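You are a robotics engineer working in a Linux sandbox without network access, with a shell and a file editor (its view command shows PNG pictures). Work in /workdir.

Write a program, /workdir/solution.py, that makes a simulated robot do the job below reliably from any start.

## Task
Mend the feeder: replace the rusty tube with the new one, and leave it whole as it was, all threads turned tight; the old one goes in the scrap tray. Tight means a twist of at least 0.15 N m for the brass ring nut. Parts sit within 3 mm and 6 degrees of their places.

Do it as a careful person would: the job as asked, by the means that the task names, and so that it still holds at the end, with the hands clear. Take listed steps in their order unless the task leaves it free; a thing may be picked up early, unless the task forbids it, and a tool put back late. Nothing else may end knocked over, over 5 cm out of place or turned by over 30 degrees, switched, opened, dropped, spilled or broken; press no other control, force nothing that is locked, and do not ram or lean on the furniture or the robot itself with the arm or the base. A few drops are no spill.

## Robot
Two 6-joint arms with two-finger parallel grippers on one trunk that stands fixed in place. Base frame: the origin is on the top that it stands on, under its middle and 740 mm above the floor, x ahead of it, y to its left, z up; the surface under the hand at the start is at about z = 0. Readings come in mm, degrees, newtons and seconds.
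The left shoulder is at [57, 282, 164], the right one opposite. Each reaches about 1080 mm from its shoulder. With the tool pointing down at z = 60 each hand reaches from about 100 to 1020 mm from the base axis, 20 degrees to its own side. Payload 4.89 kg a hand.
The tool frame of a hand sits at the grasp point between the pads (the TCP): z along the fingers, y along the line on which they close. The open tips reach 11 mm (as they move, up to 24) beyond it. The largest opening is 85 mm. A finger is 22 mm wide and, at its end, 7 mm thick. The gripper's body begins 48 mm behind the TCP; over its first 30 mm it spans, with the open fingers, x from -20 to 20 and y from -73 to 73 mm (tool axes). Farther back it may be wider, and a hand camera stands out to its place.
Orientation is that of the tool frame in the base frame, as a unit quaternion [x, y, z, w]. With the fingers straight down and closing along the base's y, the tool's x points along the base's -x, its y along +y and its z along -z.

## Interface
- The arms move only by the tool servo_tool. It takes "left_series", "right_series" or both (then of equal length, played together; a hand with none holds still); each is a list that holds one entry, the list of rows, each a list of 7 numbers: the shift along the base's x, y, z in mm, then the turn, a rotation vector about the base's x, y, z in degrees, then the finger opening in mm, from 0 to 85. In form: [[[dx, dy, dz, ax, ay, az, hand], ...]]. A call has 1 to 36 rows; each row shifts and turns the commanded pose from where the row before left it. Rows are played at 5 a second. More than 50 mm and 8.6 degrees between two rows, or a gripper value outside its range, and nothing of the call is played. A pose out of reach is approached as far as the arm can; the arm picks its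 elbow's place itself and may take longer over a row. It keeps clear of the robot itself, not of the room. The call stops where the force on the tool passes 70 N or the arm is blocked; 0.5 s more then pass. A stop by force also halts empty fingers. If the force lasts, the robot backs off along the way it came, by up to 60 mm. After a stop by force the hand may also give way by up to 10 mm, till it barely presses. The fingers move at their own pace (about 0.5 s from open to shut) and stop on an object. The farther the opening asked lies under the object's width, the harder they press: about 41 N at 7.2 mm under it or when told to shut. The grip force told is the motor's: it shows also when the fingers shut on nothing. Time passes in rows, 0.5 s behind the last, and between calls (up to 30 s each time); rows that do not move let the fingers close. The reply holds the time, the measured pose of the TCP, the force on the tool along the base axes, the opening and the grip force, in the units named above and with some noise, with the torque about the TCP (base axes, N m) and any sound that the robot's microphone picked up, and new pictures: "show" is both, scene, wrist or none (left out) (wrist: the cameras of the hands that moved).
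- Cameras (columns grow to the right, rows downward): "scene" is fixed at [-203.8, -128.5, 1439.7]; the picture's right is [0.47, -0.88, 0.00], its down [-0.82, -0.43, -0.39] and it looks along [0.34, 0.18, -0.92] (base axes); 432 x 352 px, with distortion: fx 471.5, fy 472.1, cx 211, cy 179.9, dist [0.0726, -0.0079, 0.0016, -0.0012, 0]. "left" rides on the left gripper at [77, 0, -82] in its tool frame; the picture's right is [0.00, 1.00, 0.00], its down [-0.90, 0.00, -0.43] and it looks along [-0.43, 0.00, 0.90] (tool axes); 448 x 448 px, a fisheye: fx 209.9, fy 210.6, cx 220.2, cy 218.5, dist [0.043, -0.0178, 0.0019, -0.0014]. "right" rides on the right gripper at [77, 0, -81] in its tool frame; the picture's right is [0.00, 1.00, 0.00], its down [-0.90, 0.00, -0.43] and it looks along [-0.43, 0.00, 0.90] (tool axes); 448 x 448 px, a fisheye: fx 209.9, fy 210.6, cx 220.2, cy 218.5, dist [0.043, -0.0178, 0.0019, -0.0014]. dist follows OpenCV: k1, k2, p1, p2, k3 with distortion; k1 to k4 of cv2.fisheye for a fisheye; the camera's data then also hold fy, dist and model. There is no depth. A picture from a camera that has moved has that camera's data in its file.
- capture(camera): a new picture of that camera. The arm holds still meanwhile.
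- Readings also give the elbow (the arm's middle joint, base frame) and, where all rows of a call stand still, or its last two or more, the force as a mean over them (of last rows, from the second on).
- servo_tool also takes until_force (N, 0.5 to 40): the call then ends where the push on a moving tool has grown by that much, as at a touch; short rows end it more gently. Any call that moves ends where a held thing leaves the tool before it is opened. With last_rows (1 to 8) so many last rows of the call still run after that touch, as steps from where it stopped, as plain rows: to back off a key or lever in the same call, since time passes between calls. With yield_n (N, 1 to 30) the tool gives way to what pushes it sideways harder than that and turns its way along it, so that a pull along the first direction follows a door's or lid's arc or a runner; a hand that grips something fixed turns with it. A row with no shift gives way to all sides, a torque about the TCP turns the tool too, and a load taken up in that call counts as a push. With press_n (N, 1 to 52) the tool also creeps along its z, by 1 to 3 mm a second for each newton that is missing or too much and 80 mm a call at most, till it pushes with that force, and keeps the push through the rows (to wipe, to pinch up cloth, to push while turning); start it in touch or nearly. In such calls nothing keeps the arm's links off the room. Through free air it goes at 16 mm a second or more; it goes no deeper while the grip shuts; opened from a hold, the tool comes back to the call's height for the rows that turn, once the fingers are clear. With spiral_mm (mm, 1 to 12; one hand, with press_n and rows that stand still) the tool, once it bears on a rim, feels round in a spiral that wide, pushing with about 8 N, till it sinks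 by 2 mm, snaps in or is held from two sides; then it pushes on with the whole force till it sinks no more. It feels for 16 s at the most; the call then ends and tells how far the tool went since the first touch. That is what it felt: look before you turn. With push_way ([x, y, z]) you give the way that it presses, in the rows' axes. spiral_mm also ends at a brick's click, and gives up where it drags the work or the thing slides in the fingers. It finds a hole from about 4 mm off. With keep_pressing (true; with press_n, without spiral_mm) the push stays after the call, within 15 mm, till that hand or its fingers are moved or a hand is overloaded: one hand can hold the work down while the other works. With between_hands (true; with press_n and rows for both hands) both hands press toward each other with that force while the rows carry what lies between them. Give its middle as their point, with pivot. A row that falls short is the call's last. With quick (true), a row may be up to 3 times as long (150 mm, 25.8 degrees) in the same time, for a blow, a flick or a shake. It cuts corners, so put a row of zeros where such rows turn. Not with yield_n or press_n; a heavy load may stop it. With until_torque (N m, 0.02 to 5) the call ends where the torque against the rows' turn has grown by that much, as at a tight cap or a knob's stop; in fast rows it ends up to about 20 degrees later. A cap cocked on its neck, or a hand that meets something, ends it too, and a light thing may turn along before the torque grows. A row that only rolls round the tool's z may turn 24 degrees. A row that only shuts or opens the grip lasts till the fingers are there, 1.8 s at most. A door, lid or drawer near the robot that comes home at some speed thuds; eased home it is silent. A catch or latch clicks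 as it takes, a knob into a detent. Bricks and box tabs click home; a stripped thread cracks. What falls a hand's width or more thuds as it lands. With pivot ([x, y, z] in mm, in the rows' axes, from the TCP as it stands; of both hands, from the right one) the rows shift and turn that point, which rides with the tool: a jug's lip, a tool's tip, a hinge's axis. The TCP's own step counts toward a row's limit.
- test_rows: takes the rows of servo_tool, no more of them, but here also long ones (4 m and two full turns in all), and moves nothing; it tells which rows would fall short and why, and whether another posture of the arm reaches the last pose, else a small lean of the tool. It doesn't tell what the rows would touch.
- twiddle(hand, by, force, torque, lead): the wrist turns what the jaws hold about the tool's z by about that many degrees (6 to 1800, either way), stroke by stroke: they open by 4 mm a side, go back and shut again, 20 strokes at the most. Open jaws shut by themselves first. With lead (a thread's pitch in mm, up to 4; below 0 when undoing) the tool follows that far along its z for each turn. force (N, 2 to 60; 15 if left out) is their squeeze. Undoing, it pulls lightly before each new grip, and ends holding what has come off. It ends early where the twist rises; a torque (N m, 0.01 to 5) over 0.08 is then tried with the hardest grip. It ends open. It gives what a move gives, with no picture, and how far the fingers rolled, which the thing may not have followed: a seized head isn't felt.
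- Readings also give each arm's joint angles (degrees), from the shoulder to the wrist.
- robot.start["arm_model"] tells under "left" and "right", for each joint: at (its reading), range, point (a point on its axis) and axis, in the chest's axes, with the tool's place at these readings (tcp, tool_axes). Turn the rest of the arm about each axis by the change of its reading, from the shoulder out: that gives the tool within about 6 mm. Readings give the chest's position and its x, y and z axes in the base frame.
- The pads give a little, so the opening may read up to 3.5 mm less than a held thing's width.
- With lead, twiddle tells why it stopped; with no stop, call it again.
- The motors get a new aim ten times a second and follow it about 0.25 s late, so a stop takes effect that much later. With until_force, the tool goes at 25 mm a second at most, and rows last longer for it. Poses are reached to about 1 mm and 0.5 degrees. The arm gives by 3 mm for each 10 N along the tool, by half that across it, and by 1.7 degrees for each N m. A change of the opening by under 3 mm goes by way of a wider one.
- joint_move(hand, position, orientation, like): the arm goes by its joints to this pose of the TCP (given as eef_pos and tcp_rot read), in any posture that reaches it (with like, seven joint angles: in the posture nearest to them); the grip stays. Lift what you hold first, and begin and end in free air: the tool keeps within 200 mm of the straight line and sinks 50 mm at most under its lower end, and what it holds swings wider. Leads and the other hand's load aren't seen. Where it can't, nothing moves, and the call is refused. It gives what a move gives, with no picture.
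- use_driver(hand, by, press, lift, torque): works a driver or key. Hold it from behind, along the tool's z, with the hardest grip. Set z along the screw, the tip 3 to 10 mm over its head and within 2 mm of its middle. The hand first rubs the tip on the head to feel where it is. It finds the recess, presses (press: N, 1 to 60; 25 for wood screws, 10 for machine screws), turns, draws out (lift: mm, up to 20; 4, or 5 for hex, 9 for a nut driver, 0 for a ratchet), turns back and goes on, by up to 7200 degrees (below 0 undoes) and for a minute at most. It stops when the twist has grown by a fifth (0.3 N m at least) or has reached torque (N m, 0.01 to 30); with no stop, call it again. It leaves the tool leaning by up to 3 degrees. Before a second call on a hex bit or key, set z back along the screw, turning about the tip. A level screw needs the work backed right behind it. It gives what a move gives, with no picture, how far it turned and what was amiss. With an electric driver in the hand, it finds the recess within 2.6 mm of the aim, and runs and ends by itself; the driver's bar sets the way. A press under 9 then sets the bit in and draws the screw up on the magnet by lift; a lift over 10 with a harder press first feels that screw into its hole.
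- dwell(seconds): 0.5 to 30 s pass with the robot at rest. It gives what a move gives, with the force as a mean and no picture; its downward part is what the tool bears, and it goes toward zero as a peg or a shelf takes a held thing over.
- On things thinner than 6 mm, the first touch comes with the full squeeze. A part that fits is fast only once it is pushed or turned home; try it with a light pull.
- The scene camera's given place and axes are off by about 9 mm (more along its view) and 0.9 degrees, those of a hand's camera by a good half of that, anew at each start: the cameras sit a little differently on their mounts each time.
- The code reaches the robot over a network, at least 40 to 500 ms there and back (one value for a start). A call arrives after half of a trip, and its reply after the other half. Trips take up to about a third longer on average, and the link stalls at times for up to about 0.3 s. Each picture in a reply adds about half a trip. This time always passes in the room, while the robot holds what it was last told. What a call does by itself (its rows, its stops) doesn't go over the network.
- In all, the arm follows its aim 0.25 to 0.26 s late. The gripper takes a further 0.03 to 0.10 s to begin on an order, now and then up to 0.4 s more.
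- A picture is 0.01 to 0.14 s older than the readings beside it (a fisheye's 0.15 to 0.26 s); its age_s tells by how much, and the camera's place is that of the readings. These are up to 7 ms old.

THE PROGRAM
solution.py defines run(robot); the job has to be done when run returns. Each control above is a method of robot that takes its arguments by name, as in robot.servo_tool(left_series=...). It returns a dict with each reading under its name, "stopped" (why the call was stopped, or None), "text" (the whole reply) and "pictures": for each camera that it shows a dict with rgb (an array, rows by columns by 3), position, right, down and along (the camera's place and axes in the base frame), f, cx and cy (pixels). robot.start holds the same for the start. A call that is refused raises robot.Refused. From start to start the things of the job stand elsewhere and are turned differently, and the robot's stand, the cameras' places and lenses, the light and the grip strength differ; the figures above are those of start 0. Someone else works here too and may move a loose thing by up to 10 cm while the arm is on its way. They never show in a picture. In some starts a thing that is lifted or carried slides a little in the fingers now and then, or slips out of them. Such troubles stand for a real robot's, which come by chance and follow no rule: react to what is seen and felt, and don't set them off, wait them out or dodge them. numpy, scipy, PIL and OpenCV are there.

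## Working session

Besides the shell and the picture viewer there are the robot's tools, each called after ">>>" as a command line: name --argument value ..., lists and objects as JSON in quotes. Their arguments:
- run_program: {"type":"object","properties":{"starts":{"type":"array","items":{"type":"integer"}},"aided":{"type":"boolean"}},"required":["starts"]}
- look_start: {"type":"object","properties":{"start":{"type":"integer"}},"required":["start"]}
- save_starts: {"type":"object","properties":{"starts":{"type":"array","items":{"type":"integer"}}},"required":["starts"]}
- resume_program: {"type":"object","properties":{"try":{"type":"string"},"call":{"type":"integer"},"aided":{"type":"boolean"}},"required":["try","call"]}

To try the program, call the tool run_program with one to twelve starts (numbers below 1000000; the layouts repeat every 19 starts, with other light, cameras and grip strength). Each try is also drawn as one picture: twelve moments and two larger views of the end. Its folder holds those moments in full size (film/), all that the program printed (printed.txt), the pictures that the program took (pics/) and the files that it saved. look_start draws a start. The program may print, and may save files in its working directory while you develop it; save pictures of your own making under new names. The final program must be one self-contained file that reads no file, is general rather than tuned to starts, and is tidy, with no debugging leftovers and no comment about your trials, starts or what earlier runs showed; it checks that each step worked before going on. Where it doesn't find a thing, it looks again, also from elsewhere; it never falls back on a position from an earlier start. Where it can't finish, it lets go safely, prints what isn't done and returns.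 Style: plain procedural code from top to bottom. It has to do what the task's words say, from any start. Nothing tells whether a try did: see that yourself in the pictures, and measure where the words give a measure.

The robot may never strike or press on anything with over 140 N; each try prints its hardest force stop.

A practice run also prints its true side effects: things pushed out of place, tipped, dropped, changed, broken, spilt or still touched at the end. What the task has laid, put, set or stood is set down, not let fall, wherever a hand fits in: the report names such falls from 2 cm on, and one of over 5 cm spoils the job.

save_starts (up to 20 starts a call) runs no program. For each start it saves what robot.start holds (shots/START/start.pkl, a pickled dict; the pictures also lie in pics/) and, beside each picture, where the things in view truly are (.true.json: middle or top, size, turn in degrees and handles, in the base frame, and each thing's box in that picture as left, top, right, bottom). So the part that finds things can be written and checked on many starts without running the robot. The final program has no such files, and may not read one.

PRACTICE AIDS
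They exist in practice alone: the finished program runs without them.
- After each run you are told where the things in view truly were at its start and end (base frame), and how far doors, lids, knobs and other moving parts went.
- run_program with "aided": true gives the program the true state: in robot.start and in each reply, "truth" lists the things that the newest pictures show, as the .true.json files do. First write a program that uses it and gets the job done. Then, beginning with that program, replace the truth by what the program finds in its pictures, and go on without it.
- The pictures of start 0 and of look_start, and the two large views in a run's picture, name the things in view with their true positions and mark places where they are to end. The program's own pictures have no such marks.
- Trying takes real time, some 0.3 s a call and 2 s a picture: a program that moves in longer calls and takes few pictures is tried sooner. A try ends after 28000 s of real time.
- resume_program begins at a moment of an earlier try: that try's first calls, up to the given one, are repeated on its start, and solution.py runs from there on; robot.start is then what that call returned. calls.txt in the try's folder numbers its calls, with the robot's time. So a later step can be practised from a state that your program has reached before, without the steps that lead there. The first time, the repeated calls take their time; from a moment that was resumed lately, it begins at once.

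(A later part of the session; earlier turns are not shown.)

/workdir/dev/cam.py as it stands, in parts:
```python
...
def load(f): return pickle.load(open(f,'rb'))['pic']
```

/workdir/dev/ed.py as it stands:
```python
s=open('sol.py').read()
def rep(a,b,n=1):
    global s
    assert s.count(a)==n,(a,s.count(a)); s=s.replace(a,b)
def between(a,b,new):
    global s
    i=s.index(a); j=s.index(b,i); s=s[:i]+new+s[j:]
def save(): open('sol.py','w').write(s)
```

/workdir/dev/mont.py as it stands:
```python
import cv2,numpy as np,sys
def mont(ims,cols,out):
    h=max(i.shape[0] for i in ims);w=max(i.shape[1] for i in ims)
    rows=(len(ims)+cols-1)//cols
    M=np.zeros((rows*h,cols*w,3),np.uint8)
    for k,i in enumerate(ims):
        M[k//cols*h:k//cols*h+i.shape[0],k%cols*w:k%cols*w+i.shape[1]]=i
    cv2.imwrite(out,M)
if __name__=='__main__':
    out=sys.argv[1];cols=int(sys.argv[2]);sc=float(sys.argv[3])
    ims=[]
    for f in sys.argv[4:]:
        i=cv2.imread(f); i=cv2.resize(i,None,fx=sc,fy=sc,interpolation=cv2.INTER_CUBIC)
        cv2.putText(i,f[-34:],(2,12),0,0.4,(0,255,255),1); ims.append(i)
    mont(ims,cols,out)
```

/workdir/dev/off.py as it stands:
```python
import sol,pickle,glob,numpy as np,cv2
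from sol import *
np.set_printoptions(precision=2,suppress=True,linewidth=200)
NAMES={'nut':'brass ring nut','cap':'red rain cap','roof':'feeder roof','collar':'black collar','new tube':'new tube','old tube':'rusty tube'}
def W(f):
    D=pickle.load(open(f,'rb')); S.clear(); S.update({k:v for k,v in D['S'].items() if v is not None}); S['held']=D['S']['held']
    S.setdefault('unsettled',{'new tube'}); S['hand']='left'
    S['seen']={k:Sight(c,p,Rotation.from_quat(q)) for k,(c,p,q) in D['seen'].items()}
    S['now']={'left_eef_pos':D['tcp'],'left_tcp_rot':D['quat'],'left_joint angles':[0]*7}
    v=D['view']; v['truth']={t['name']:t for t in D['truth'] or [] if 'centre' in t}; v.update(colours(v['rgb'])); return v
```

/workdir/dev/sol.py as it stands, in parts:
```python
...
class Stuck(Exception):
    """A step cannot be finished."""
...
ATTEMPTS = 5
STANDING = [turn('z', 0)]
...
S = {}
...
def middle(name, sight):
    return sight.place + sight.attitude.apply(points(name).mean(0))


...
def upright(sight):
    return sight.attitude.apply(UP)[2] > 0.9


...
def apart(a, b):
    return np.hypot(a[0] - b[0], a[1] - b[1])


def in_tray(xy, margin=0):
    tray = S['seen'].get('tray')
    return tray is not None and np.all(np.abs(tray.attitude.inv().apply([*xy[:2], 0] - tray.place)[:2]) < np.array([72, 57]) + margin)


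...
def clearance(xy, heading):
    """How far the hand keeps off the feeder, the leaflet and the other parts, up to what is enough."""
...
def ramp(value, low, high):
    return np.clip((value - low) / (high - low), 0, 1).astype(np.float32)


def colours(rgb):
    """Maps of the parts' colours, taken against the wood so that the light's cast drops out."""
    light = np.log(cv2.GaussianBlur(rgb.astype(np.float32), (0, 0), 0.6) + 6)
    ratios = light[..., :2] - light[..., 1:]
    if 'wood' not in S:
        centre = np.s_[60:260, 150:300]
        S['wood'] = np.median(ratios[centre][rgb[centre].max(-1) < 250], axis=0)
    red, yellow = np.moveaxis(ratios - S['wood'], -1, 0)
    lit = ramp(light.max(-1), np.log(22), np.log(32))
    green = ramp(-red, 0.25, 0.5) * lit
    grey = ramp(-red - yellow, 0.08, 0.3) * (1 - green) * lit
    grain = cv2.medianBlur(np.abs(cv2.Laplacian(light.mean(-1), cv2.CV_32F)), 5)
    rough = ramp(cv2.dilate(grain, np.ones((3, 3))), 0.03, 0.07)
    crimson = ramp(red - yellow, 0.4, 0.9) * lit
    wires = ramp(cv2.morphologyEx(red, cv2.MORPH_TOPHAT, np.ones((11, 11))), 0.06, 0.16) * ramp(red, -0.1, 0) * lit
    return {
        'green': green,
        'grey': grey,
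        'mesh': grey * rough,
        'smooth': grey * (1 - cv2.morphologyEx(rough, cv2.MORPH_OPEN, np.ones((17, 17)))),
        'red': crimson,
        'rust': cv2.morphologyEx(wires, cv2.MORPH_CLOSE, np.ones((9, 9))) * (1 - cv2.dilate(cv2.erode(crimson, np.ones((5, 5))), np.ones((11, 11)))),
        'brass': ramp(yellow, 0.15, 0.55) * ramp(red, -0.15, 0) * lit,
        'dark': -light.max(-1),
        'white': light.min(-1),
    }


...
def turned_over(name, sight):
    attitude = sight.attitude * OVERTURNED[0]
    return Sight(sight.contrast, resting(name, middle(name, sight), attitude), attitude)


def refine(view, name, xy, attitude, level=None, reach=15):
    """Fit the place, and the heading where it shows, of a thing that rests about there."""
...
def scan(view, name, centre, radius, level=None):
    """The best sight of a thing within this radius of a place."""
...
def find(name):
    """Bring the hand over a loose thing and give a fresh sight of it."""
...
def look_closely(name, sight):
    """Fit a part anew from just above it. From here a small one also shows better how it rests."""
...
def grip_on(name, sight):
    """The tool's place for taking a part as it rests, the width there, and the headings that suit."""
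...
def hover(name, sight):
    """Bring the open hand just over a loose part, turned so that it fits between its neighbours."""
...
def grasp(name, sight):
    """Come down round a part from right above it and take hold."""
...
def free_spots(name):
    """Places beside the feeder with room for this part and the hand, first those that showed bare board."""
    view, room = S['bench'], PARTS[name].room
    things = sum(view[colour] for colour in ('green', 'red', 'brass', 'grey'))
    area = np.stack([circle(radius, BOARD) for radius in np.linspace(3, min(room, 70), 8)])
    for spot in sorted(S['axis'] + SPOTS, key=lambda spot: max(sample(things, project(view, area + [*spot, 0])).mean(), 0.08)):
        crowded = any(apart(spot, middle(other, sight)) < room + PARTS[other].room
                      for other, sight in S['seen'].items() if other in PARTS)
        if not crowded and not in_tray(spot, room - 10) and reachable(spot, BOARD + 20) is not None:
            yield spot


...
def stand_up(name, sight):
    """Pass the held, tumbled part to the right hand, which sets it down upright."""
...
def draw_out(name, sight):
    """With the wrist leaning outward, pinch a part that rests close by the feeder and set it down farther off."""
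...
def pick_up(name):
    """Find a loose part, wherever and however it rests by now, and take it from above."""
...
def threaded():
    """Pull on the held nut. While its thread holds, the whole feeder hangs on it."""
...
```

```bash
cd /workdir/dev; cat > t15.py <<'E'
from off import *
import sys,collections
for f in sorted(glob.glob('../runs/02*/v*.pkl')+glob.glob('../runs/01[5-9]*/v*.pkl')):
    d=pickle.load(open(f,'rb'))
    t=[t for t in d.get('truth') or [] if t['name']=='rusty tube' and 'centre' in t]
    if not t or d['S']['held'] or d['S'].get('axis') is None or d['tcp'][2]<225 or 'seen' not in d: continue
    t=t[0]
    if apart(t['centre'],d['tcp'])>25: continue
    if apart(t['centre'],d['S']['axis'])<10: continue
    try: v=W(f)
    except Exception: continue
    S['unsettled']={'old tube'}; kind='lying' if 45<t['tilt']<135 else 'tray' if in_tray(np.array(t['centre'],float)) else 'standing'
    if kind=='tray': continue
    s=scan(v,'old tube',np.array(t['centre'],float),130)
    print(f[8:],kind,t['centre'],t['tilt'],'->',round(s.contrast,2),middle('old tube',s),upright(s), 'axis',S['axis'])
E
time python t15.py; cat vm.py
```

```text
020_start107/v030.pkl lying [464.0, 130.0, 40.0] 90 -> 0.36 [464.06 129.38  40.  ] False axis [224.39  20.37]
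020_start107/v032.pkl lying [407.0, 35.0, 40.0] 90 -> 0.44 [406.48  34.9   40.  ] False axis [224.39  20.37]
020_start107/v037.pkl lying [407.0, 35.0, 40.0] 90 -> 0.33 [406.61  35.17  40.  ] False axis [224.53  20.37]
020_start107/v044.pkl lying [376.0, -69.0, 40.0] 90 -> 0.46 [376.55 -70.1   40.  ] False axis [224.58  20.53]
020_start110/v034.pkl lying [409.0, 3.0, 40.0] 90 -> 0.32 [408.7    3.48  40.  ] False axis [225.61  19.35]
020_start110/v041.pkl lying [377.0, -5.0, 40.0] 90 -> 0.37 [377.62  -5.75  40.  ] False axis [225.47  19.5 ]
020_start110/v043.pkl lying [384.0, 7.0, 40.0] 90 -> 0.36 [384.97   6.34  40.  ] False axis [225.47  19.5 ]
020_start110/v048.pkl lying [384.0, 7.0, 40.0] 90 -> 0.36 [384.53   6.69  40.  ] False axis [225.38  19.32]
023_start1/v032.pkl lying [479.0, 7.0, 40.0] 90 -> 0.45 [479.51   6.27  40.  ] False axis [225.23  20.82]
023_start1/v040.pkl lying [474.0, -34.0, 40.0] 90 -> 0.35 [475.52 -34.83  40.  ] False axis [224.97  20.89]
023_start13/v038.pkl lying [480.0, 1.0, 40.0] 90 -> 0.46 [479.86   1.02  40.  ] False axis [224.01  20.92]
023_start7/v027.pkl lying [443.0, -79.0, 40.0] 90 -> 0.26 [443.5  -79.04  40.  ] False axis [224.2   20.52]
023_start7/v035.pkl lying [436.0, 54.0, 39.0] 90 -> 0.27 [435.9   53.78  40.  ] False axis [224.34  20.56]
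023_start9/v032.pkl lying [584.0, -59.0, 40.0] 90 -> 0.27 [583.67 -58.43  40.  ] False axis [ 274.46 -129.96]
023_start9/v040.pkl lying [360.0, 47.0, 40.0] 90 -> 0.33 [360.07  47.1   40.  ] False axis [ 274.79 -130.27]
024_start1/v019.pkl lying [376.0, 21.0, 40.0] 90 -> 0.43 [376.89  20.87  40.  ] False axis [224.38  20.87]
024_start1/v020.pkl standing [384.0, 270.0, 69.0] 180 -> 0.39 [384.56 269.42  69.  ] True axis [224.38  20.87]
024_start13/v016.pkl lying [479.0, -5.0, 40.0] 90 -> 0.47 [479.05  -5.55  40.  ] False axis [223.97  20.9 ]
024_start13/v018.pkl standing [385.0, -131.0, 69.0] 180 -> 0.52 [ 384.69 -131.48   69.  ] True axis [223.97  20.9 ]
024_start13/v021.pkl standing [349.0, 20.0, 69.0] 180 -> 0.68 [349.   19.8  69. ] True axis [223.97  20.9 ]
024_start13/v026.pkl standing [349.0, 20.0, 69.0] 180 -> 0.46 [349.02  19.7   69.  ] True axis [224.15  20.63]
024_start5/v024.pkl lying [397.0, 42.0, 39.0] 90 -> 0.33 [396.33  42.66  40.  ] False axis [224.82  70.76]
024_start5/v026.pkl standing [385.0, -129.0, 69.0] 180 -> 0.44 [ 384.79 -130.18   69.  ] True axis [224.82  70.76]
024_start5/v035.pkl lying [440.0, 55.0, 39.0] 90 -> 0.33 [440.84  54.39  40.  ] False axis [224.79  70.96]
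024_start5/v037.pkl standing [384.0, -131.0, 69.0] 180 -> 0.37 [ 383.62 -131.86   69.  ] True axis [224.79  70.96]
024_start5/v045.pkl lying [412.0, 53.0, 40.0] 90 -> 0.36 [411.73  52.46  40.  ] False axis [224.75  70.75]
024_start5/v047.pkl standing [383.0, -129.0, 69.0] 0 -> 0.43 [ 382.86 -129.17   69.  ] True axis [224.75  70.75]
024_start7/v016.pkl lying [445.0, -100.0, 39.0] 90 -> 0.36 [ 445.81 -100.4    40.  ] False axis [224.69  20.04]
024_start7/v018.pkl standing [386.0, -128.0, 69.0] 180 -> 0.33 [ 385.34 -128.46   69.  ] True axis [224.69  20.04]
024_start7/v021.pkl standing [361.0, 17.0, 69.0] 180 -> 0.47 [360.52  16.95  69.  ] True axis [224.69  20.04]
024_start7/v027.pkl standing [361.0, 17.0, 69.0] 180 -> 0.33 [360.4   16.45  69.  ] True axis [224.56  19.97]
024_start9/v017.pkl lying [526.0, -137.0, 40.0] 90 -> 0.21 [ 525.98 -136.3    40.  ] False axis [ 274.93 -130.54]
024_start9/v018.pkl lying [526.0, -137.0, 40.0] 90 -> 0.23 [ 525.98 -136.81   40.  ] False axis [ 274.93 -130.54]
024_start9/v020.pkl lying [526.0, -137.0, 40.0] 90 -> 0.24 [ 525.55 -136.54   40.  ] False axis [ 274.93 -130.54]
024_start9/v021.pkl lying [526.0, -137.0, 40.0] 90 -> 0.24 [ 525.69 -136.31   40.  ] False axis [ 274.93 -130.54]
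024_start9/v022.pkl lying [526.0, -137.0, 40.0] 90 -> 0.22 [ 526.23 -136.61   40.  ] False axis [ 274.93 -130.54]
024_start9/v024.pkl lying [526.0, -137.0, 40.0] 90 -> 0.23 [ 526.01 -136.37   40.  ] False axis [ 274.93 -130.54]
024_start9/v025.pkl lying [526.0, -137.0, 40.0] 90 -> 0.25 [ 526.04 -136.65   40.  ] False axis [ 274.93 -130.54]
024_start9/v026.pkl lying [526.0, -137.0, 40.0] 90 -> 0.23 [ 525.64 -136.28   40.  ] False axis [ 274.93 -130.54]
024_start9/v029.pkl lying [526.0, -137.0, 40.0] 90 -> 0.23 [ 525.74 -136.75   40.  ] False axis [ 274.93 -130.54]
024_start9/v030.pkl lying [526.0, -137.0, 40.0] 90 -> 0.24 [ 525.4  -136.84   40.  ] False axis [ 274.93 -130.54]
024_start9/v031.pkl lying [526.0, -137.0, 40.0] 90 -> 0.21 [ 525.75 -137.05   40.  ] False axis [ 274.93 -130.54]
import sys,pickle,cv2,numpy as np
from mont import mont
ims=[]
for f in sys.argv[3:]:
    D=pickle.load(open(f,'rb')); i=np.ascontiguousarray(D['view']['rgb'][...,::-1]); s=float(sys.argv[2])
    i=cv2.resize(i,None,fx=s,fy=s,interpolation=cv2.INTER_CUBIC); cv2.putText(i,f[-22:],(2,12),0,0.4,(0,255,255),1); ims.append(i)
mont(ims,int(sys.argv[1]),'m.png')
real	0m26.787s
user	0m25.057s
sys	0m0.801s
```

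```bash
cd /workdir/dev; grep -h "on_feeder (old tube)" ../runs/02*/log.txt | cut -c1-70 | awk '{print $3,$4,$5,$6,$7}' | sort | uniq -c | sort -k6 | head -50; cat > t16.py <<'E'
from off import *
import sys,collections
from multiprocessing import Pool
def one(f):
    d=pickle.load(open(f,'rb'))
    t=[t for t in d.get('truth') or [] if t['name']=='rusty tube' and 'centre' in t]
    if d['S']['held'] or d['S'].get('axis') is None or d['tcp'][2]<225 or 'seen' not in d or not t: return
    t=t[0]
    if apart(t['centre'],d['S']['axis'])<10: return
    try: v=W(f)
    except Exception: return
    S['unsettled']={'old tube'}
    a=refine(v,'old tube',S['axis'],STANDING[0],24,4).contrast if apart(d['tcp'],S['axis'])<10 and 'new tube' in S['seen'] else None
    b=None
    if apart(t['centre'],d['tcp'])>230:
        s=scan(v,'old tube',d['tcp'],130); 
        if s.place is not None and apart(middle('old tube',s),t['centre'])>80: b=(s.contrast,middle('old tube',s).round())
    return f,a,b
R=[r for r in Pool(4).map(one,sorted(glob.glob('../runs/02[034]*/v*.pkl'))) if r]
print('feeder',sorted([(round(r[1],2),r[0][8:]) for r in R if r[1] is not None])[::-1][:8])
print('scan',sorted([(round(r[2][0],2),r[0][8:],list(r[2][1])) for r in R if r[2] is not None])[::-1][:20], sum(r[2] is not None for r in R))
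E
nproc; time python t16.py
```

```text
      1 on_feeder (old tube) -> <0.33
      1 on_feeder (old tube) -> <0.37
      2 on_feeder (old tube) -> <0.38
      2 on_feeder (old tube) -> <0.39
      1 on_feeder (old tube) -> <0.41
      2 on_feeder (old tube) -> <0.43
      2 on_feeder (old tube) -> <0.44
      1 on_feeder (old tube) -> <0.45
      1 on_feeder (old tube) -> <0.47
      1 on_feeder (old tube) -> <0.50
     26 on_feeder (old tube) -> None
2
feeder [(0.09, '024_start7/v023.pkl'), (0.09, '024_start13/v014.pkl'), (0.08, '024_start7/v034.pkl'), (0.08, '024_start7/v033.pkl'), (0.08, '024_start7/v032.pkl'), (0.08, '024_start7/v024.pkl'), (0.08, '024_start7/v014.pkl'), (0.08, '024_start7/v013.pkl')]
scan [(0.34, '023_start13/v041.pkl', [np.float64(234.0), np.float64(78.0), np.float64(40.0)]), (0.33, '024_start13/v029.pkl', [np.float64(233.0), np.float64(82.0), np.float64(40.0)]), (0.27, '024_start5/v050.pkl', [np.float64(231.0), np.float64(132.0), np.float64(40.0)]), (0.23, '024_start7/v013.pkl', [np.float64(404.0), np.float64(-24.0), np.float64(69.0)]), (0.23, '023_start13/v035.pkl', [np.float64(394.0), np.float64(25.0), np.float64(69.0)]), (0.22, '024_start13/v035.pkl', [np.float64(233.0), np.float64(82.0), np.float64(40.0)]), (0.22, '023_start13/v067.pkl', [np.float64(273.0), np.float64(86.0), np.float64(40.0)]), (0.21, '020_start107/v056.pkl', [np.float64(480.0), np.float64(377.0), np.float64(69.0)]), (0.2, '023_start7/v060.pkl', [np.float64(479.0), np.float64(373.0), np.float64(69.0)]), (0.2, '023_start13/v050.pkl', [np.float64(476.0), np.float64(369.0), np.float64(69.0)]), (0.19, '023_start13/v066.pkl', [np.float64(477.0), np.float64(369.0), np.float64(69.0)]), (0.19, '023_start13/v064.pkl', [np.float64(476.0), np.float64(368.0), np.float64(69.0)]), (0.19,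 '023_start13/v062.pkl', [np.float64(476.0), np.float64(369.0), np.float64(69.0)]), (0.19, '023_start13/v060.pkl', [np.float64(477.0), np.float64(369.0), np.float64(69.0)]), (0.19, '023_start13/v054.pkl', [np.float64(474.0), np.float64(368.0), np.float64(69.0)]), (0.19, '023_start13/v052.pkl', [np.float64(476.0), np.float64(368.0), np.float64(69.0)]), (0.19, '020_start110/v089.pkl', [np.float64(370.0), np.float64(209.0), np.float64(40.0)]), (0.19, '020_start107/v055.pkl', [np.float64(476.0), np.float64(369.0), np.float64(69.0)]), (0.18, '024_start7/v064.pkl', [np.float64(472.0), np.float64(368.0), np.float64(69.0)]), (0.18, '024_start7/v044.pkl', [np.float64(475.0), np.float64(368.0), np.float64(69.0)])] 118
real	0m50.984s
user	1m29.285s
sys	0m1.066s
```

```bash
cd /workdir/dev; cat > t17.py <<'E'
from off import *
from mont import mont
ims=[]
for f in ['024_start9/v017','024_start7/v016','023_start7/v027','020_start107/v056']:
    v=W('../runs/'+f+'.pkl')
    rgb=v['rgb']; light=np.log(cv2.GaussianBlur(rgb.astype(np.float32),(0,0),0.6)+6)
    red,yellow=np.moveaxis(light[...,:2]-light[...,1:]-S['wood'],-1,0)
    g=lambda m:cv2.cvtColor((np.clip(m,0,1)*255).astype(np.uint8),cv2.COLOR_GRAY2BGR)
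    ims+= [np.ascontiguousarray(rgb[...,::-1]),g(v['rust']),g(0.5+red*2),g(0.5+yellow*2)]
mont(ims,4,'m.png')
E
python t17.py
```

```text
(no output)
```

View /workdir/dev/m.png

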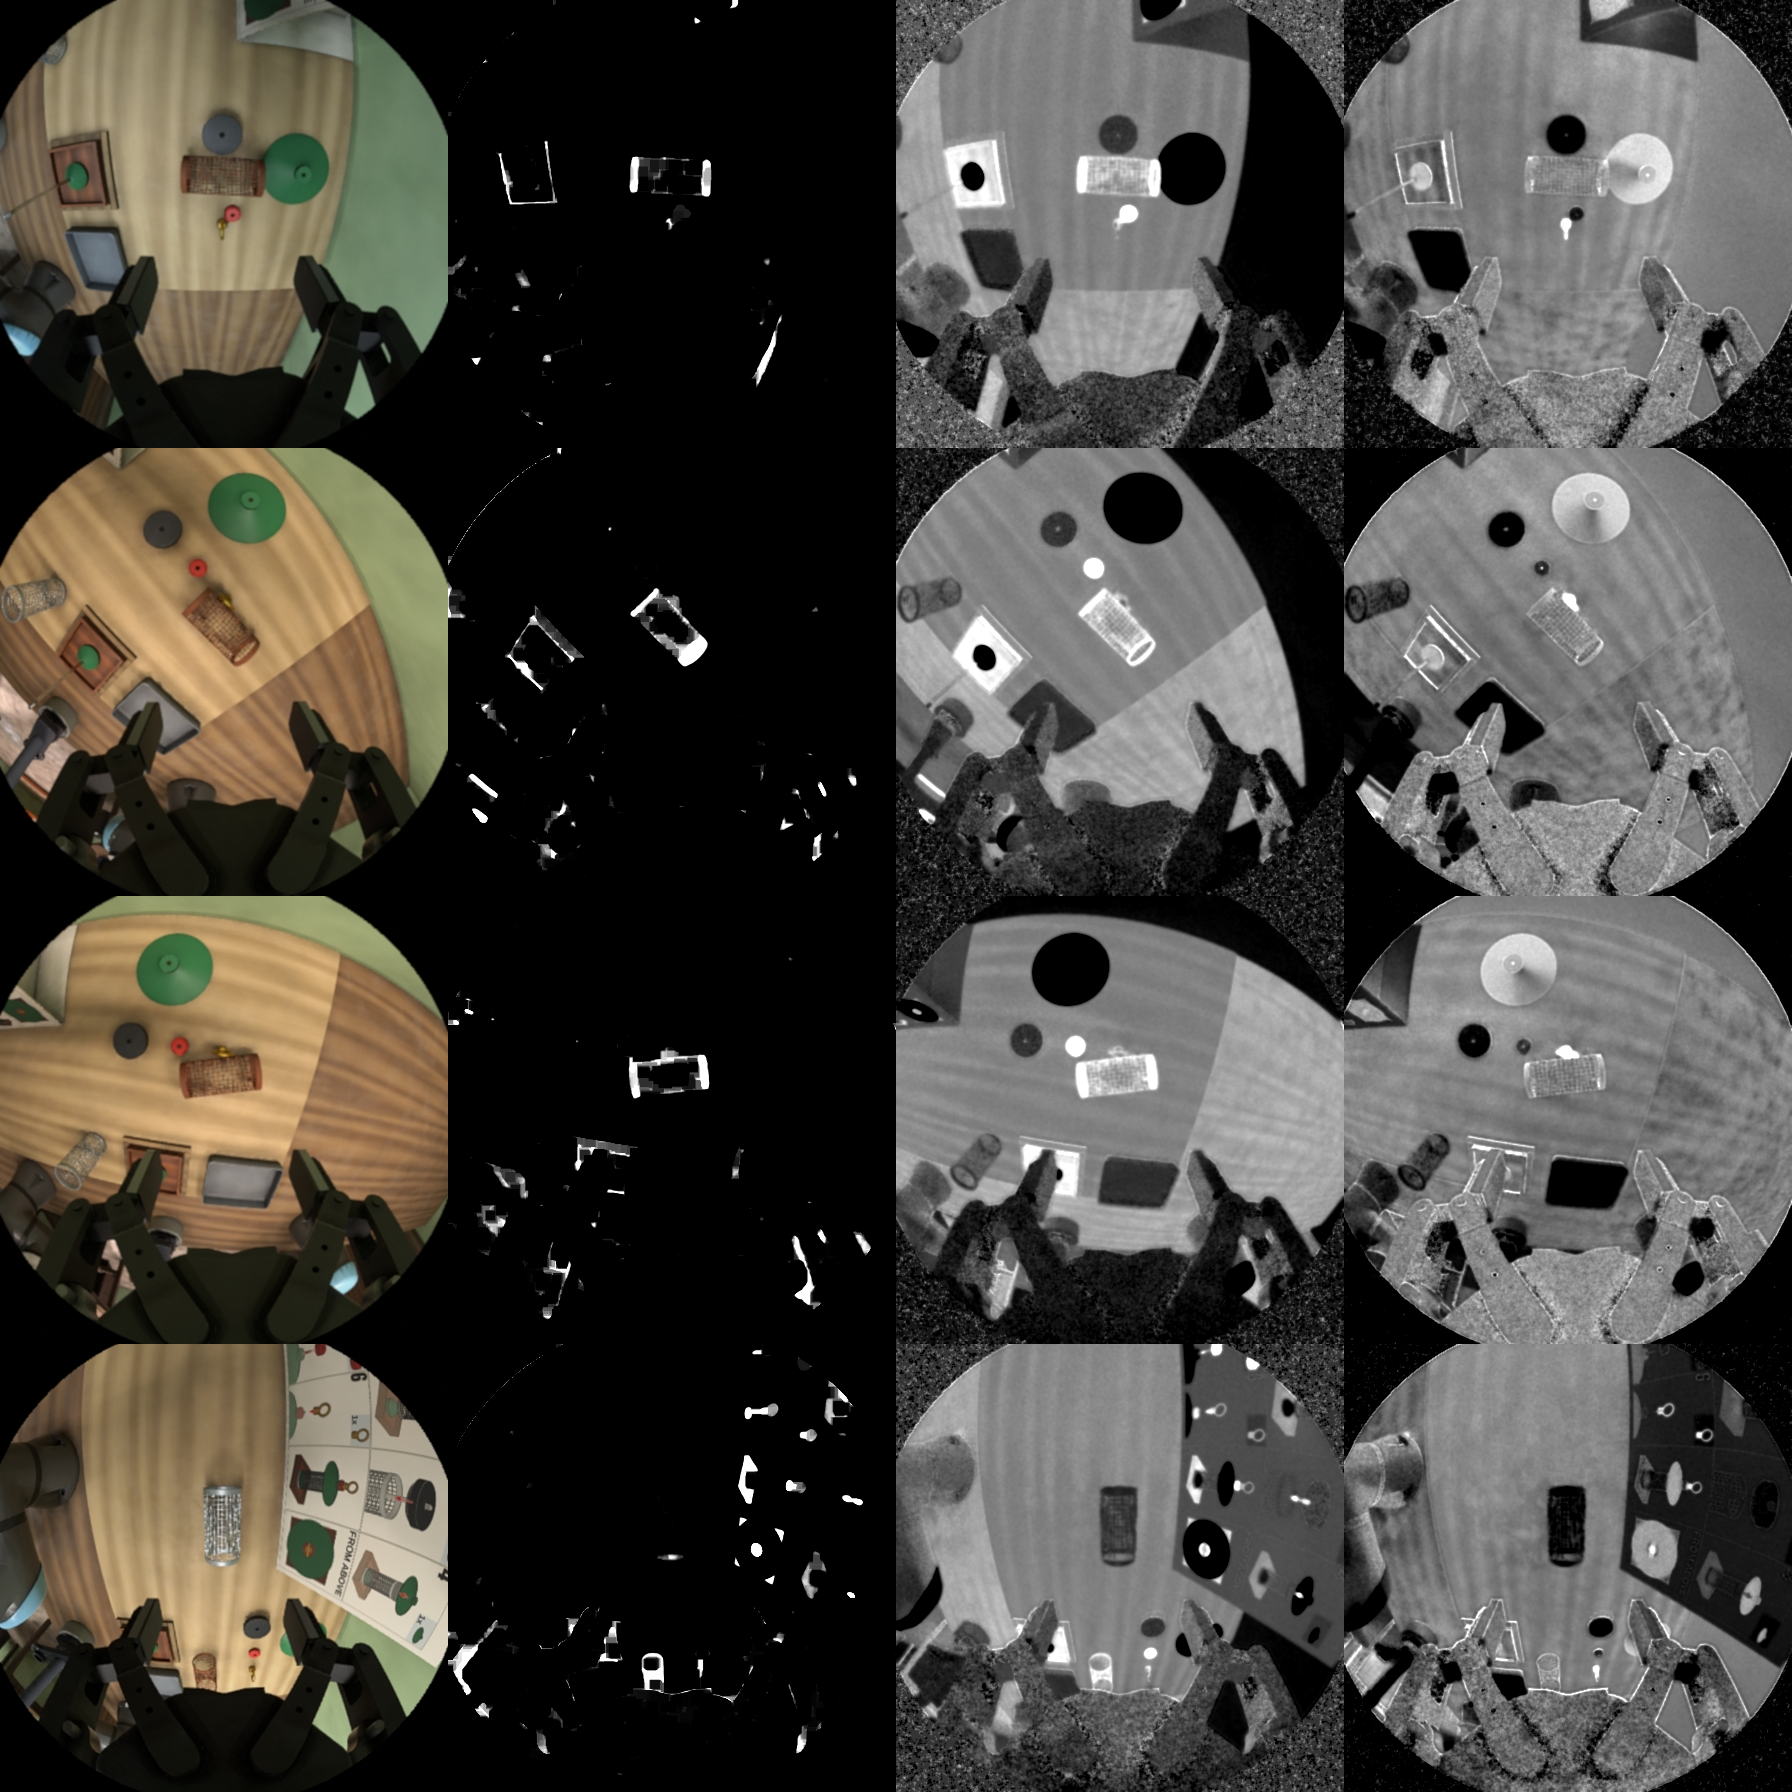

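```bash
cd /workdir/dev; cat > t18.py <<'E'
from off import *
import sys,collections
from multiprocessing import Pool
def cands(v):
    rgb=v['rgb']; light=np.log(cv2.GaussianBlur(rgb.astype(np.float32),(0,0),0.6)+6)
    red,yellow=np.moveaxis(light[...,:2]-light[...,1:]-S['wood'],-1,0)
    lit=ramp(light.max(-1),np.log(22),np.log(32)); crimson=v['red']
    nocap=1-cv2.dilate(cv2.erode(crimson,np.ones((5,5))),np.ones((11,11)))
    grain=cv2.medianBlur(np.abs(cv2.Laplacian(light.mean(-1),cv2.CV_32F)),5); rough=ramp(cv2.dilate(grain,np.ones((3,3))),0.03,0.07)
    out={'old':v['rust']}
    w=lambda k,lo,hi:cv2.morphologyEx(ramp(cv2.morphologyEx(red,cv2.MORPH_TOPHAT,np.ones((k,k))),lo,hi)*ramp(red,-0.1,0)*lit,cv2.MORPH_CLOSE,np.ones((9,9)))*nocap
    out['low']=w(11,0.04,0.12)
    out['blend']=np.maximum(v['rust'],0.5*ramp(grain,0.03,0.07)*ramp(red,0.05,0.15)*lit*nocap)
    return out
def one(f):
    d=pickle.load(open(f,'rb'))
    t=[t for t in d.get('truth') or [] if t['name']=='rusty tube' and 'centre' in t]
    if not t or d['S']['held'] or d['S'].get('axis') is None or d['tcp'][2]<225 or 'seen' not in d: return []
    t=t[0]
    onf=apart(t['centre'],d['S']['axis'])<10
    absent=not onf and apart(d['tcp'],d['S']['axis'])<10 and 'new tube' in d['seen']
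    if apart(t['centre'],d['tcp'])>25 and not absent: return []
    if onf and 'collar' not in d['seen']: return []
    try: v=W(f)
    except Exception: return []
    S['unsettled']={'old tube'}; kind='absent' if absent else 'feeder' if onf else 'lying' if 45<t['tilt']<135 else 'tray' if in_tray(np.array(t['centre'],float)) else 'standing'
    out=[]
    for k,m in cands(v).items():
        v['rust']=m
        s=refine(v,'old tube',S['axis'],STANDING[0],24,4) if onf or absent else scan(v,'old tube',np.array(t['centre'],float),130)
        ok=absent or s.place is not None and apart(middle('old tube',s),t['centre'])<10 and upright(s)==(kind!='lying')
        out.append((kind,k,s.contrast if ok else -s.contrast, apart(middle('old tube',s),t['centre'])))
    return out
res=collections.defaultdict(list)
for r in Pool(2).map(one,sorted(glob.glob('../runs/02*/v*.pkl'))):
    for kind,k,c,e in r: res[kind,k].append((c,e))
for k in sorted(res):
    a=np.array(res[k]); print(k,len(a),'wrong',(a[:,0]<0).sum(),'contrast',np.percentile(a[a[:,0]>0,0],[0,10,50,100]),'err',np.percentile(a[a[:,0]>0,1],[50,90,100]))
E
time python t18.py
```

```text
('absent', 'blend') 78 wrong 0 contrast [0.07 0.08 0.09 0.12] err [187.24 262.41 330.69]
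('absent', 'low') 78 wrong 0 contrast [0.08 0.09 0.11 0.16] err [186.63 256.08 320.19]
('absent', 'old') 78 wrong 0 contrast [0.05 0.05 0.06 0.09] err [188.31 261.74 332.63]
('feeder', 'blend') 14 wrong 0 contrast [0.37 0.38 0.41 0.49] err [1.49 2.02 2.19]
('feeder', 'low') 14 wrong 0 contrast [0.37 0.39 0.45 0.55] err [1.65 2.23 2.59]
('feeder', 'old') 14 wrong 0 contrast [0.33 0.37 0.42 0.5 ] err [1.55 2.13 2.3 ]
('lying', 'blend') 32 wrong 0 contrast [0.29 0.31 0.41 0.54] err [0.78 1.18 1.49]
('lying', 'low') 32 wrong 0 contrast [0.33 0.37 0.48 0.67] err [0.58 0.97 1.82]
('lying', 'old') 32 wrong 0 contrast [0.21 0.23 0.33 0.47] err [0.62 1.03 1.73]
('standing', 'blend') 10 wrong 0 contrast [0.33 0.33 0.43 0.66] err [0.65 1.17 1.36]
('standing', 'low') 10 wrong 0 contrast [0.39 0.42 0.53 0.74] err [0.74 1.16 1.2 ]
('standing', 'old') 10 wrong 0 contrast [0.33 0.33 0.44 0.68] err [0.69 0.96 1.19]
('tray', 'blend') 8 wrong 0 contrast [0.38 0.38 0.47 0.54] err [1.26 1.67 1.96]
('tray', 'low') 8 wrong 0 contrast [0.4  0.42 0.51 0.62] err [1.26 1.67 1.95]
('tray', 'old') 8 wrong 0 contrast [0.38 0.38 0.47 0.54] err [1.33 1.68 1.97]
real	0m54.946s
user	1m25.302s
sys	0m0.475s
```

```bash
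cd /workdir/dev; python - <<'E'
from ed import *
rep("np.ones((11, 11))), 0.06, 0.16)","np.ones((11, 11))), 0.04, 0.12)")
rep("things = sum(view[colour] for colour in ('green', 'red', 'brass', 'grey'))","things = view['green'] + view['red'] + view['brass'] + view['grey'] * (view['rgb'].max(-1) < 250)")
save()
E
grep -n "roof" ../runs/024_start0/log.txt | cut -c1-200 | head -40; cat stress.py
```

```text
1:  12 c6 scan (view1 roof (340 100) 360 138) -> <0.75 (221.4 23.1 138) h0 u1.0> | p (329.8 99.5 399.5) y90 F (1.1 0.5 0.3) T -0.02 g 85.2 l
55: 249 c162 on_feeder (roof) -> <0.87 (225.1 19.6 138) h0 u1.0> | p (224.7 21.5 230) y90 F (0.5 0.1 0.7) T 0 g 50.8 l
58: 262 c173 close_on (roof 25 138) -> True | p (225.4 20.1 188.1) y90 F (0.7 0.5 -0.7) T 0 g 24.8 l
59: 262 c173 grasp (roof <0.87 (225 20.2 138) h0 u1.0>) -> True | p (225.4 20.1 188.1) y90 F (0.7 0.5 -0.7) T 0 g 24.8 l
64: 284 c188 scan (view9 roof (385 420.2 29.2) 130) -> <0.92 (385.9 418.6 12) h0 u1.0> | p (384.1 418.8 262.8) y90 F (-0.1 -0.2 -0.5) T 0 g 49.0 l
65: 284 c188 find (roof) -> <0.92 (385.9 418.6 12) h0 u1.0> | p (384.1 418.8 262.8) y90 F (-0.1 -0.2 -0.5) T 0 g 49.0 l
70: 304 c201 close_on (roof 25 12) -> False | p (386 418.8 62.9) y90 F (0 0 -0.2) T 0 g 49.3 l
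71: 305 c202 grasp (roof <0.92 (385.9 418.6 12) h0 u1.0>) -> False | p (386.1 419.1 114.4) y90 F (-0.8 0 0.6) T -0.01 g 49.3 l
72: 334 c216 close_on (roof 25 291.7) -> False | p (388.1 -250.4 341.5) y180 F (-0.3 -0.4 -0.8) T 0.01 g 49.4 r
73: 343 c220 stand_up (roof <0.92 (385.9 418.6 46) h0 u-1.0>) -> None | p (386 -131.7 339) y90 F (0 0.6 -0.6) T -0.01 g 49.3 l
89: 352 c240 scan (view10 roof (340 100) 360 None) -> <0.55 (326.7 419.3 46) h0 u-1.0> | p (331.6 98.5 400.3) y90 F (-0.1 0.2 -0.2) T -0.03 g 49.3 l
90: 358 c245 scan (view11 roof (326.7 419.3 28.8) 130) -> <0.95 (325.1 451.9 12) h0 u1.0> | p (327 420 259.3) y170 F (0 -0.4 0) T -0.01 g 49.3 l
91: 363 c250 scan (view12 roof (325.1 451.9 29.2) 130) -> <0.91 (324.7 451.5 12) h0 u1.0> | p (324.5 452.3 259.2) y90 F (-0.2 0.4 -0.3) T 0.01 g 49.3 l
92: 363 c250 find (roof) -> <0.91 (324.7 451.5 12) h0 u1.0> | p (324.5 452.3 259.2) y90 F (-0.2 0.4 -0.3) T 0.01 g 49.3 l
93: 365 c254 scan (view13 roof (324.7 451.5 29.2) 130) -> <0.91 (324.7 451.6 12) h0 u1.0> | p (324.8 451.4 260) y90 F (-0.8 -0.5 -0.1) T 0.01 g 49.3 l
94: 365 c254 find (roof) -> <0.91 (324.7 451.6 12) h0 u1.0> | p (324.8 451.4 260) y90 F (-0.8 -0.5 -0.1) T 0.01 g 49.3 l
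97: 375 c260 look_closely (roof <0.91 (324.7 451.6 12) h0 u1.0>) -> <0.93 (324.6 452.2 12) h0 u1.0> | p (324.5 452.1 113.7) y90 F (0 0.2 -0.9) T 0.01 g 49.3 l
102: 388 c271 close_on (roof 25 12) -> True | p (324.6 452 61.8) y90 F (-0.3 0.1 0.3) T 0.04 g 24.7 l
103: 388 c271 grasp (roof <0.93 (324.6 452.2 12) h0 u1.0>) -> True | p (324.6 452 61.8) y90 F (-0.3 0.1 0.3) T 0.04 g 24.7 l
104: 388 c271 pick_up (roof) -> None | p (324.6 452 61.8) y90 F (-0.3 0.1 0.3) T 0.04 g 24.7 l

_PLANS = [{'nut': 4, 'cap': 4}, {'cap': 2, 'roof': 3, 'collar': 3}, {'collar': 2, 'old tube': 2, 'new tube': 3}]
_NAMES = {'nut':'brass ring nut','cap':'red rain cap','roof':'feeder roof','collar':'black collar','new tube':'new tube','old tube':'rusty tube'}
def _stress(robot):
    seed = int(abs(np.array(robot.start['pictures']['scene']['position'])).sum() * 100)
    rng = np.random.default_rng(seed + _SALT)
    plan = min(_WHICH, key=lambda p: np.linalg.norm(np.array(p[0]) - robot.start['left_eef_pos']))[1]
    S.clear()
    S.update(EMPTY_HAND, hand='left', robot=_Spy(robot), now=robot.start, mount=np.zeros(6), seen={}, unsettled={'new tube'})
    park_right_hand(); see_through(find_feeder, 'roof')
    order = ['nut', 'cap', 'roof', 'collar', 'old tube', 'new tube']
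    for name in order[:max(order.index(n) for n in plan) + 1]:
        if name not in plan:
            see_through(take_off, name); continue
        see_through(fetch, name)
        if plan[name] == 'flip':
            put_aside(); sight = find(name); hover(name, sight); grasp(name, sight)
            fake = turned_over(name, sight); fake = fake._replace(place=fake.place + 0 * UP)
            stand_up(name, fake); S['unsettled'].add(name); print('flipped', find(name).attitude.apply(UP)); see_through(fetch, name)
        for k in range(0 if plan[name] == 'flip' else 1 if plan[name] == 'plain' else plan[name]):
            tube = 'tube' in name
            d = rng.uniform(5, 75) if rng.random() < 0.5 else rng.uniform(75, 170); lean = 0; speed = rng.choice([-20, 0, 20]) if d < 150 else 0
            if rng.random() < 0.2 and not tube: d, lean, speed = 170, 70, 0
            if plan[name] == 'plain': d, lean, speed = 160, 0, 0
            xy = S['axis'] + (d, 0)
            z = ROD_TIP + 15 + S['depth']
            try:
                travel(xy - (2 * speed, 0), z, YAW); go(np.array([*(xy - (2 * speed, 0)), z]), YAW, lean)
                S['held'] = None
                S['now'] = S['robot'].servo_tool(left_series=[[[int(speed), 0, 0, 0, 0, 0, 0]] + [[int(speed), 0, 0, 0, 0, 0, min(85, S['width'] + 20)]] * 2 + [[0, 0, 0, 0, 0, 0, 85]] * 2])
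            except Slipped: pass
            S['unsettled'].add(name); release(); shift(rows=5); rise(CLEAR); go(tcp(), YAW); look()
            t = [t for t in _T[0] if t['name'] == _NAMES[name] and 'centre' in t]
            S['what'] = '%s d%.0f v%d l%d -> %s v%d' % (name, d, speed, lean, (np.round(t[0]['centre'] - np.array([*S['axis'], 0])).astype(int).tolist(), t[0]['tilt']) if t else '?', _N[0])
            _log('DROP', S['what']); t0 = S['now']['time']
            see_through(fetch, name)
            look(); t = [t for t in _T[0] if t['name'] == _NAMES[name] and 'centre' in t]
            print('ok %s %.0fs t%s' % (S['what'], S['now']['time'] - t0, t[0]['tilt'] if t else '?'))
        if name == 'old tube':
            put_down(S['seen']['tray'].place); see_through(scrap, name)
        else:
            see_through(lambda n: (S['held'] or fetch(n)) and (put_aside() or True), name)
def run(robot):
    try: _stress(robot)
    except Exception as e:
        import traceback; traceback.print_exc(file=_LOG); _LOG.flush()
        print('FAIL', S.get('what'), repr(e)[:100])
```

```bash
cd /workdir/dev; sed -n 58,73p ../runs/024_start0/log.txt | cut -c1-220; sed -n 195,204p ../runs/024_start0/calls.txt | cut -c1-260; ls ../runs/024_start0
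```

```text
 262 c173 close_on (roof 25 138) -> True | p (225.4 20.1 188.1) y90 F (0.7 0.5 -0.7) T 0 g 24.8 l
 262 c173 grasp (roof <0.87 (225 20.2 138) h0 u1.0>) -> True | p (225.4 20.1 188.1) y90 F (0.7 0.5 -0.7) T 0 g 24.8 l
 264 c176 heading_for ((385 420.2) 57.1 (90 50 130 10 170 220 270)) -> 90 | p (226 20.3 258.6) y90 F (-0.6 -0.3 -0.7) T -0.02 g 24.8 l
 277 c181 lower (70.1 3 5) -> False | p (384.8 419.1 69.2) y90 F (0.6 -0.5 0) T 0 g 24.8 l
 279 c182 lower (47.1 2.5 2) -> True | p (385.8 419.8 62) y90 F (0 0.3 0.6) T 0.02 g 24.8 l
 281 c184 put_down ((385 420.2)) -> True | p (385.1 420.6 107.4) y90 F (0.8 -0.2 -0.3) T 0 g 49.0 l
 284 c188 scan (view9 roof (385 420.2 29.2) 130) -> <0.92 (385.9 418.6 12) h0 u1.0> | p (384.1 418.8 262.8) y90 F (-0.1 -0.2 -0.5) T 0 g 49.0 l
 284 c188 find (roof) -> <0.92 (385.9 418.6 12) h0 u1.0> | p (384.1 418.8 262.8) y90 F (-0.1 -0.2 -0.5) T 0 g 49.0 l
 284 c189 heading_for ((385.9 418.6 62) 62 (90 50 130 10 170 220 270)) -> 90 | p (384.1 418.8 262.8) y90 F (-0.1 -0.2 -0.5) T 0 g 49.0 l
 293 c192 lower (112 4 5) -> False | p (386.6 419.9 110.3) y90 F (0.3 -0.4 0) T -0.01 g 49.0 l
 296 c194 lower (92 4 5) -> False | p (385.3 420.1 91.5) y90 F (-0.4 -0.5 -0.1) T 0 g 49.0 l
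 299 c196 lower (62 4 3) -> False | p (386.8 417.9 62.8) y90 F (-0.2 -0.7 0.2) T -0.02 g 49.0 l
 304 c201 close_on (roof 25 12) -> False | p (386 418.8 62.9) y90 F (0 0 -0.2) T 0 g 49.3 l
 305 c202 grasp (roof <0.92 (385.9 418.6 12) h0 u1.0>) -> False | p (386.1 419.1 114.4) y90 F (-0.8 0 0.6) T -0.01 g 49.3 l
 334 c216 close_on (roof 25 291.7) -> False | p (388.1 -250.4 341.5) y180 F (-0.3 -0.4 -0.8) T 0.01 g 49.4 r
 343 c220 stand_up (roof <0.92 (385.9 418.6 46) h0 u-1.0>) -> None | p (386 -131.7 339) y90 F (0 0.6 -0.6) T -0.01 g 49.3 l
195 296.4 s servo_tool
196 299.1 s servo_tool
197 300.0 s servo_tool
198 300.9 s servo_tool
199 301.8 s servo_tool
200 303.0 s servo_tool
201 304.2 s servo_tool
202 305.3 s servo_tool
203 307.6 s servo_tool
204 311.7 s servo_tool
calls.txt
film
film.png
log.txt
pics
printed.txt
solution.py
v001.pkl
v002.pkl
v003.pkl
v004.pkl
v005.pkl
v006.pkl
v007.pkl
v008.pkl
v009.pkl
v010.pkl
v011.pkl
v012.pkl
v013.pkl
v014.pkl
```

```bash
cd /workdir; cat > solution.py <<'E'
def run(robot):
    print(robot.start['left_eef_pos'], robot.start['left_finger_gap'])
    for k in range(3):
        r = robot.servo_tool(left_series=[[[0, 0, 0, 0, 0, 0, 0]]], show='wrist' if k == 0 else 'none')
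        print(r['time'], r['left_finger_gap'], r['left_grip_force'], r['left_contact_force'], r['stopped'])
        if k == 0: print(r['text'][-400:])
E
```

```text
(no output)
```

>>> resume_program --try "024_start0" --call 199 --aided true

```text
start 0: the program ran to its end; ended at 305 s after 3 calls; force stops 0; side effects: none; picture: runs/025_start0/film.png
truly, at the start (base frame, mm): new tube middle [158.0, 192.0, 69.0], turned -54.0 degrees; feeder roof middle [225.0, 20.0, 155.0], turned -90.0 degrees; red rain cap middle [225.0, 20.0, 178.0], turned -90.0 degrees; brass ring nut middle [225.0, 20.0, 206.0], turned -90.0 degrees; rusty tube middle [225.0, 20.0, 81.0], turned -90.0 degrees; scrap tray top [225.0, -158.0, 16.0], turned -90.0 degrees; leaflet middle [592.0, 426.0, 145.0], turned -90.0 degrees; nut feeder job board middle [421.0, 200.0, 11.0], turned -90.0 degrees
truly, at the end (base frame, mm): new tube middle [158.0, 192.0, 69.0], turned -54.0 degrees; black collar middle [225.0, 20.0, 141.0], turned -89.0 degrees; feeder roof middle [325.0, 452.0, 29.0], turned -91.0 degrees; red rain cap middle [383.0, 267.0, 18.0], turned -90.0 degrees; brass ring nut middle [475.0, -8.0, 34.0], turned -90.0 degrees; rusty tube middle [225.0, 20.0, 81.0], turned -90.0 degrees; scrap tray top [225.0, -158.0, 16.0], turned -90.0 degrees; leaflet middle [592.0, 426.0, 145.0], turned -90.0 degrees; nut feeder job board middle [421.0, 200.0, 11.0], turned -90.0 degrees; feeder foot middle [225.0, 20.0, 103.0], turned -90.0 degrees
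[386.2, 418.7, 63.3] 49.1
303.0 0.1 31.0 [-0.3, 0.4, -0.3] None
0.6, -0.7, 0.4]
right_mean force: [0.23, -0.08, -0.14]
right_wrist_torque: [-0.01, 0.02, 0.01]
right_finger_gap: 85.3
right_grip_force: 0.0
right_joint angles: [51.8, -6.1, 0.0, 53.6, 137.3, 142.0, 0.2]
right_elbow: [23.9, -446.8, 584.6]
left joints allow a turn about the tool's z of: [60.0, -290.0]
chest position: [-0.0, -0.0, 163.9]
chest axes: [[1.0, 0.0, 0.0], [0.0, 1.0, 0.0], [0.0, 0.0, 1.0]]
304.0 0.1 31.0 [-0.6, -0.8, 0.5] None
304.9 0.1 32.1 [0.3, -0.1, 0.0] None
```

```bash
cd /workdir/dev; grep -n "0.04, 0.12\|view\['grey'\] \*" sol.py; python - <<'E'
from ed import *
between("def pick_up(name):","def threaded():",'''def pick_up(name):
    """Find a loose part, wherever and however it rests by now, and take it from above."""
    missed = None
    for _ in range(2 * ATTEMPTS):
        sight = find(name)
        goal, _, headings = grip_on(name, sight)
        again = missed is not None and apart(middle(name, missed), middle(name, sight)) < 20
        cramped = name in ('nut', 'cap') and max(clearance(goal, heading) for heading in headings) < 0
        if apart(middle(name, sight), S['axis']) < 140 and (again or cramped):
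            draw_out(name, sight)
            missed = None
            continue
        if again and name == 'roof' and upright(sight) == upright(missed):
            # A roof that rests askew looks much the same either way up.
            sight = turned_over(name, sight)
        hover(name, sight)
        if upright(sight) or 'tube' not in name:
            sight = S['seen'][name] = look_closely(name, sight)
            hover(name, sight)
        missed = None if grasp(name, sight) else sight
        if missed:
            S['unsettled'].add(name)
        elif upright(sight):
            return
        else:
            stand_up(name, sight)
    raise Stuck('the %s cannot be picked up' % name)


''')
save()
E
python -c "import sol"; cp sol.py ../solution.py; grep -h "grasp (" ../runs/014_*/log.txt | grep -c False; grep -h "grasp (" ../runs/014_*/log.txt | wc -l
```

```text
354:    wires = ramp(cv2.morphologyEx(red, cv2.MORPH_TOPHAT, np.ones((11, 11))), 0.04, 0.12) * ramp(red, -0.1, 0) * lit
681:    things = view['green'] + view['red'] + view['brass'] + view['grey'] * (view['rgb'].max(-1) < 250)
0
0
```

```bash
cd /workdir/dev; cat sol.py dbg.py > ../solution.py; python -c "import ast;ast.parse(open('../solution.py').read())"; python -c "print([(s,s%19) for s in range(200,212)])"
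```

```text
[(200, 10), (201, 11), (202, 12), (203, 13), (204, 14), (205, 15), (206, 16), (207, 17), (208, 18), (209, 0), (210, 1), (211, 2)]
```

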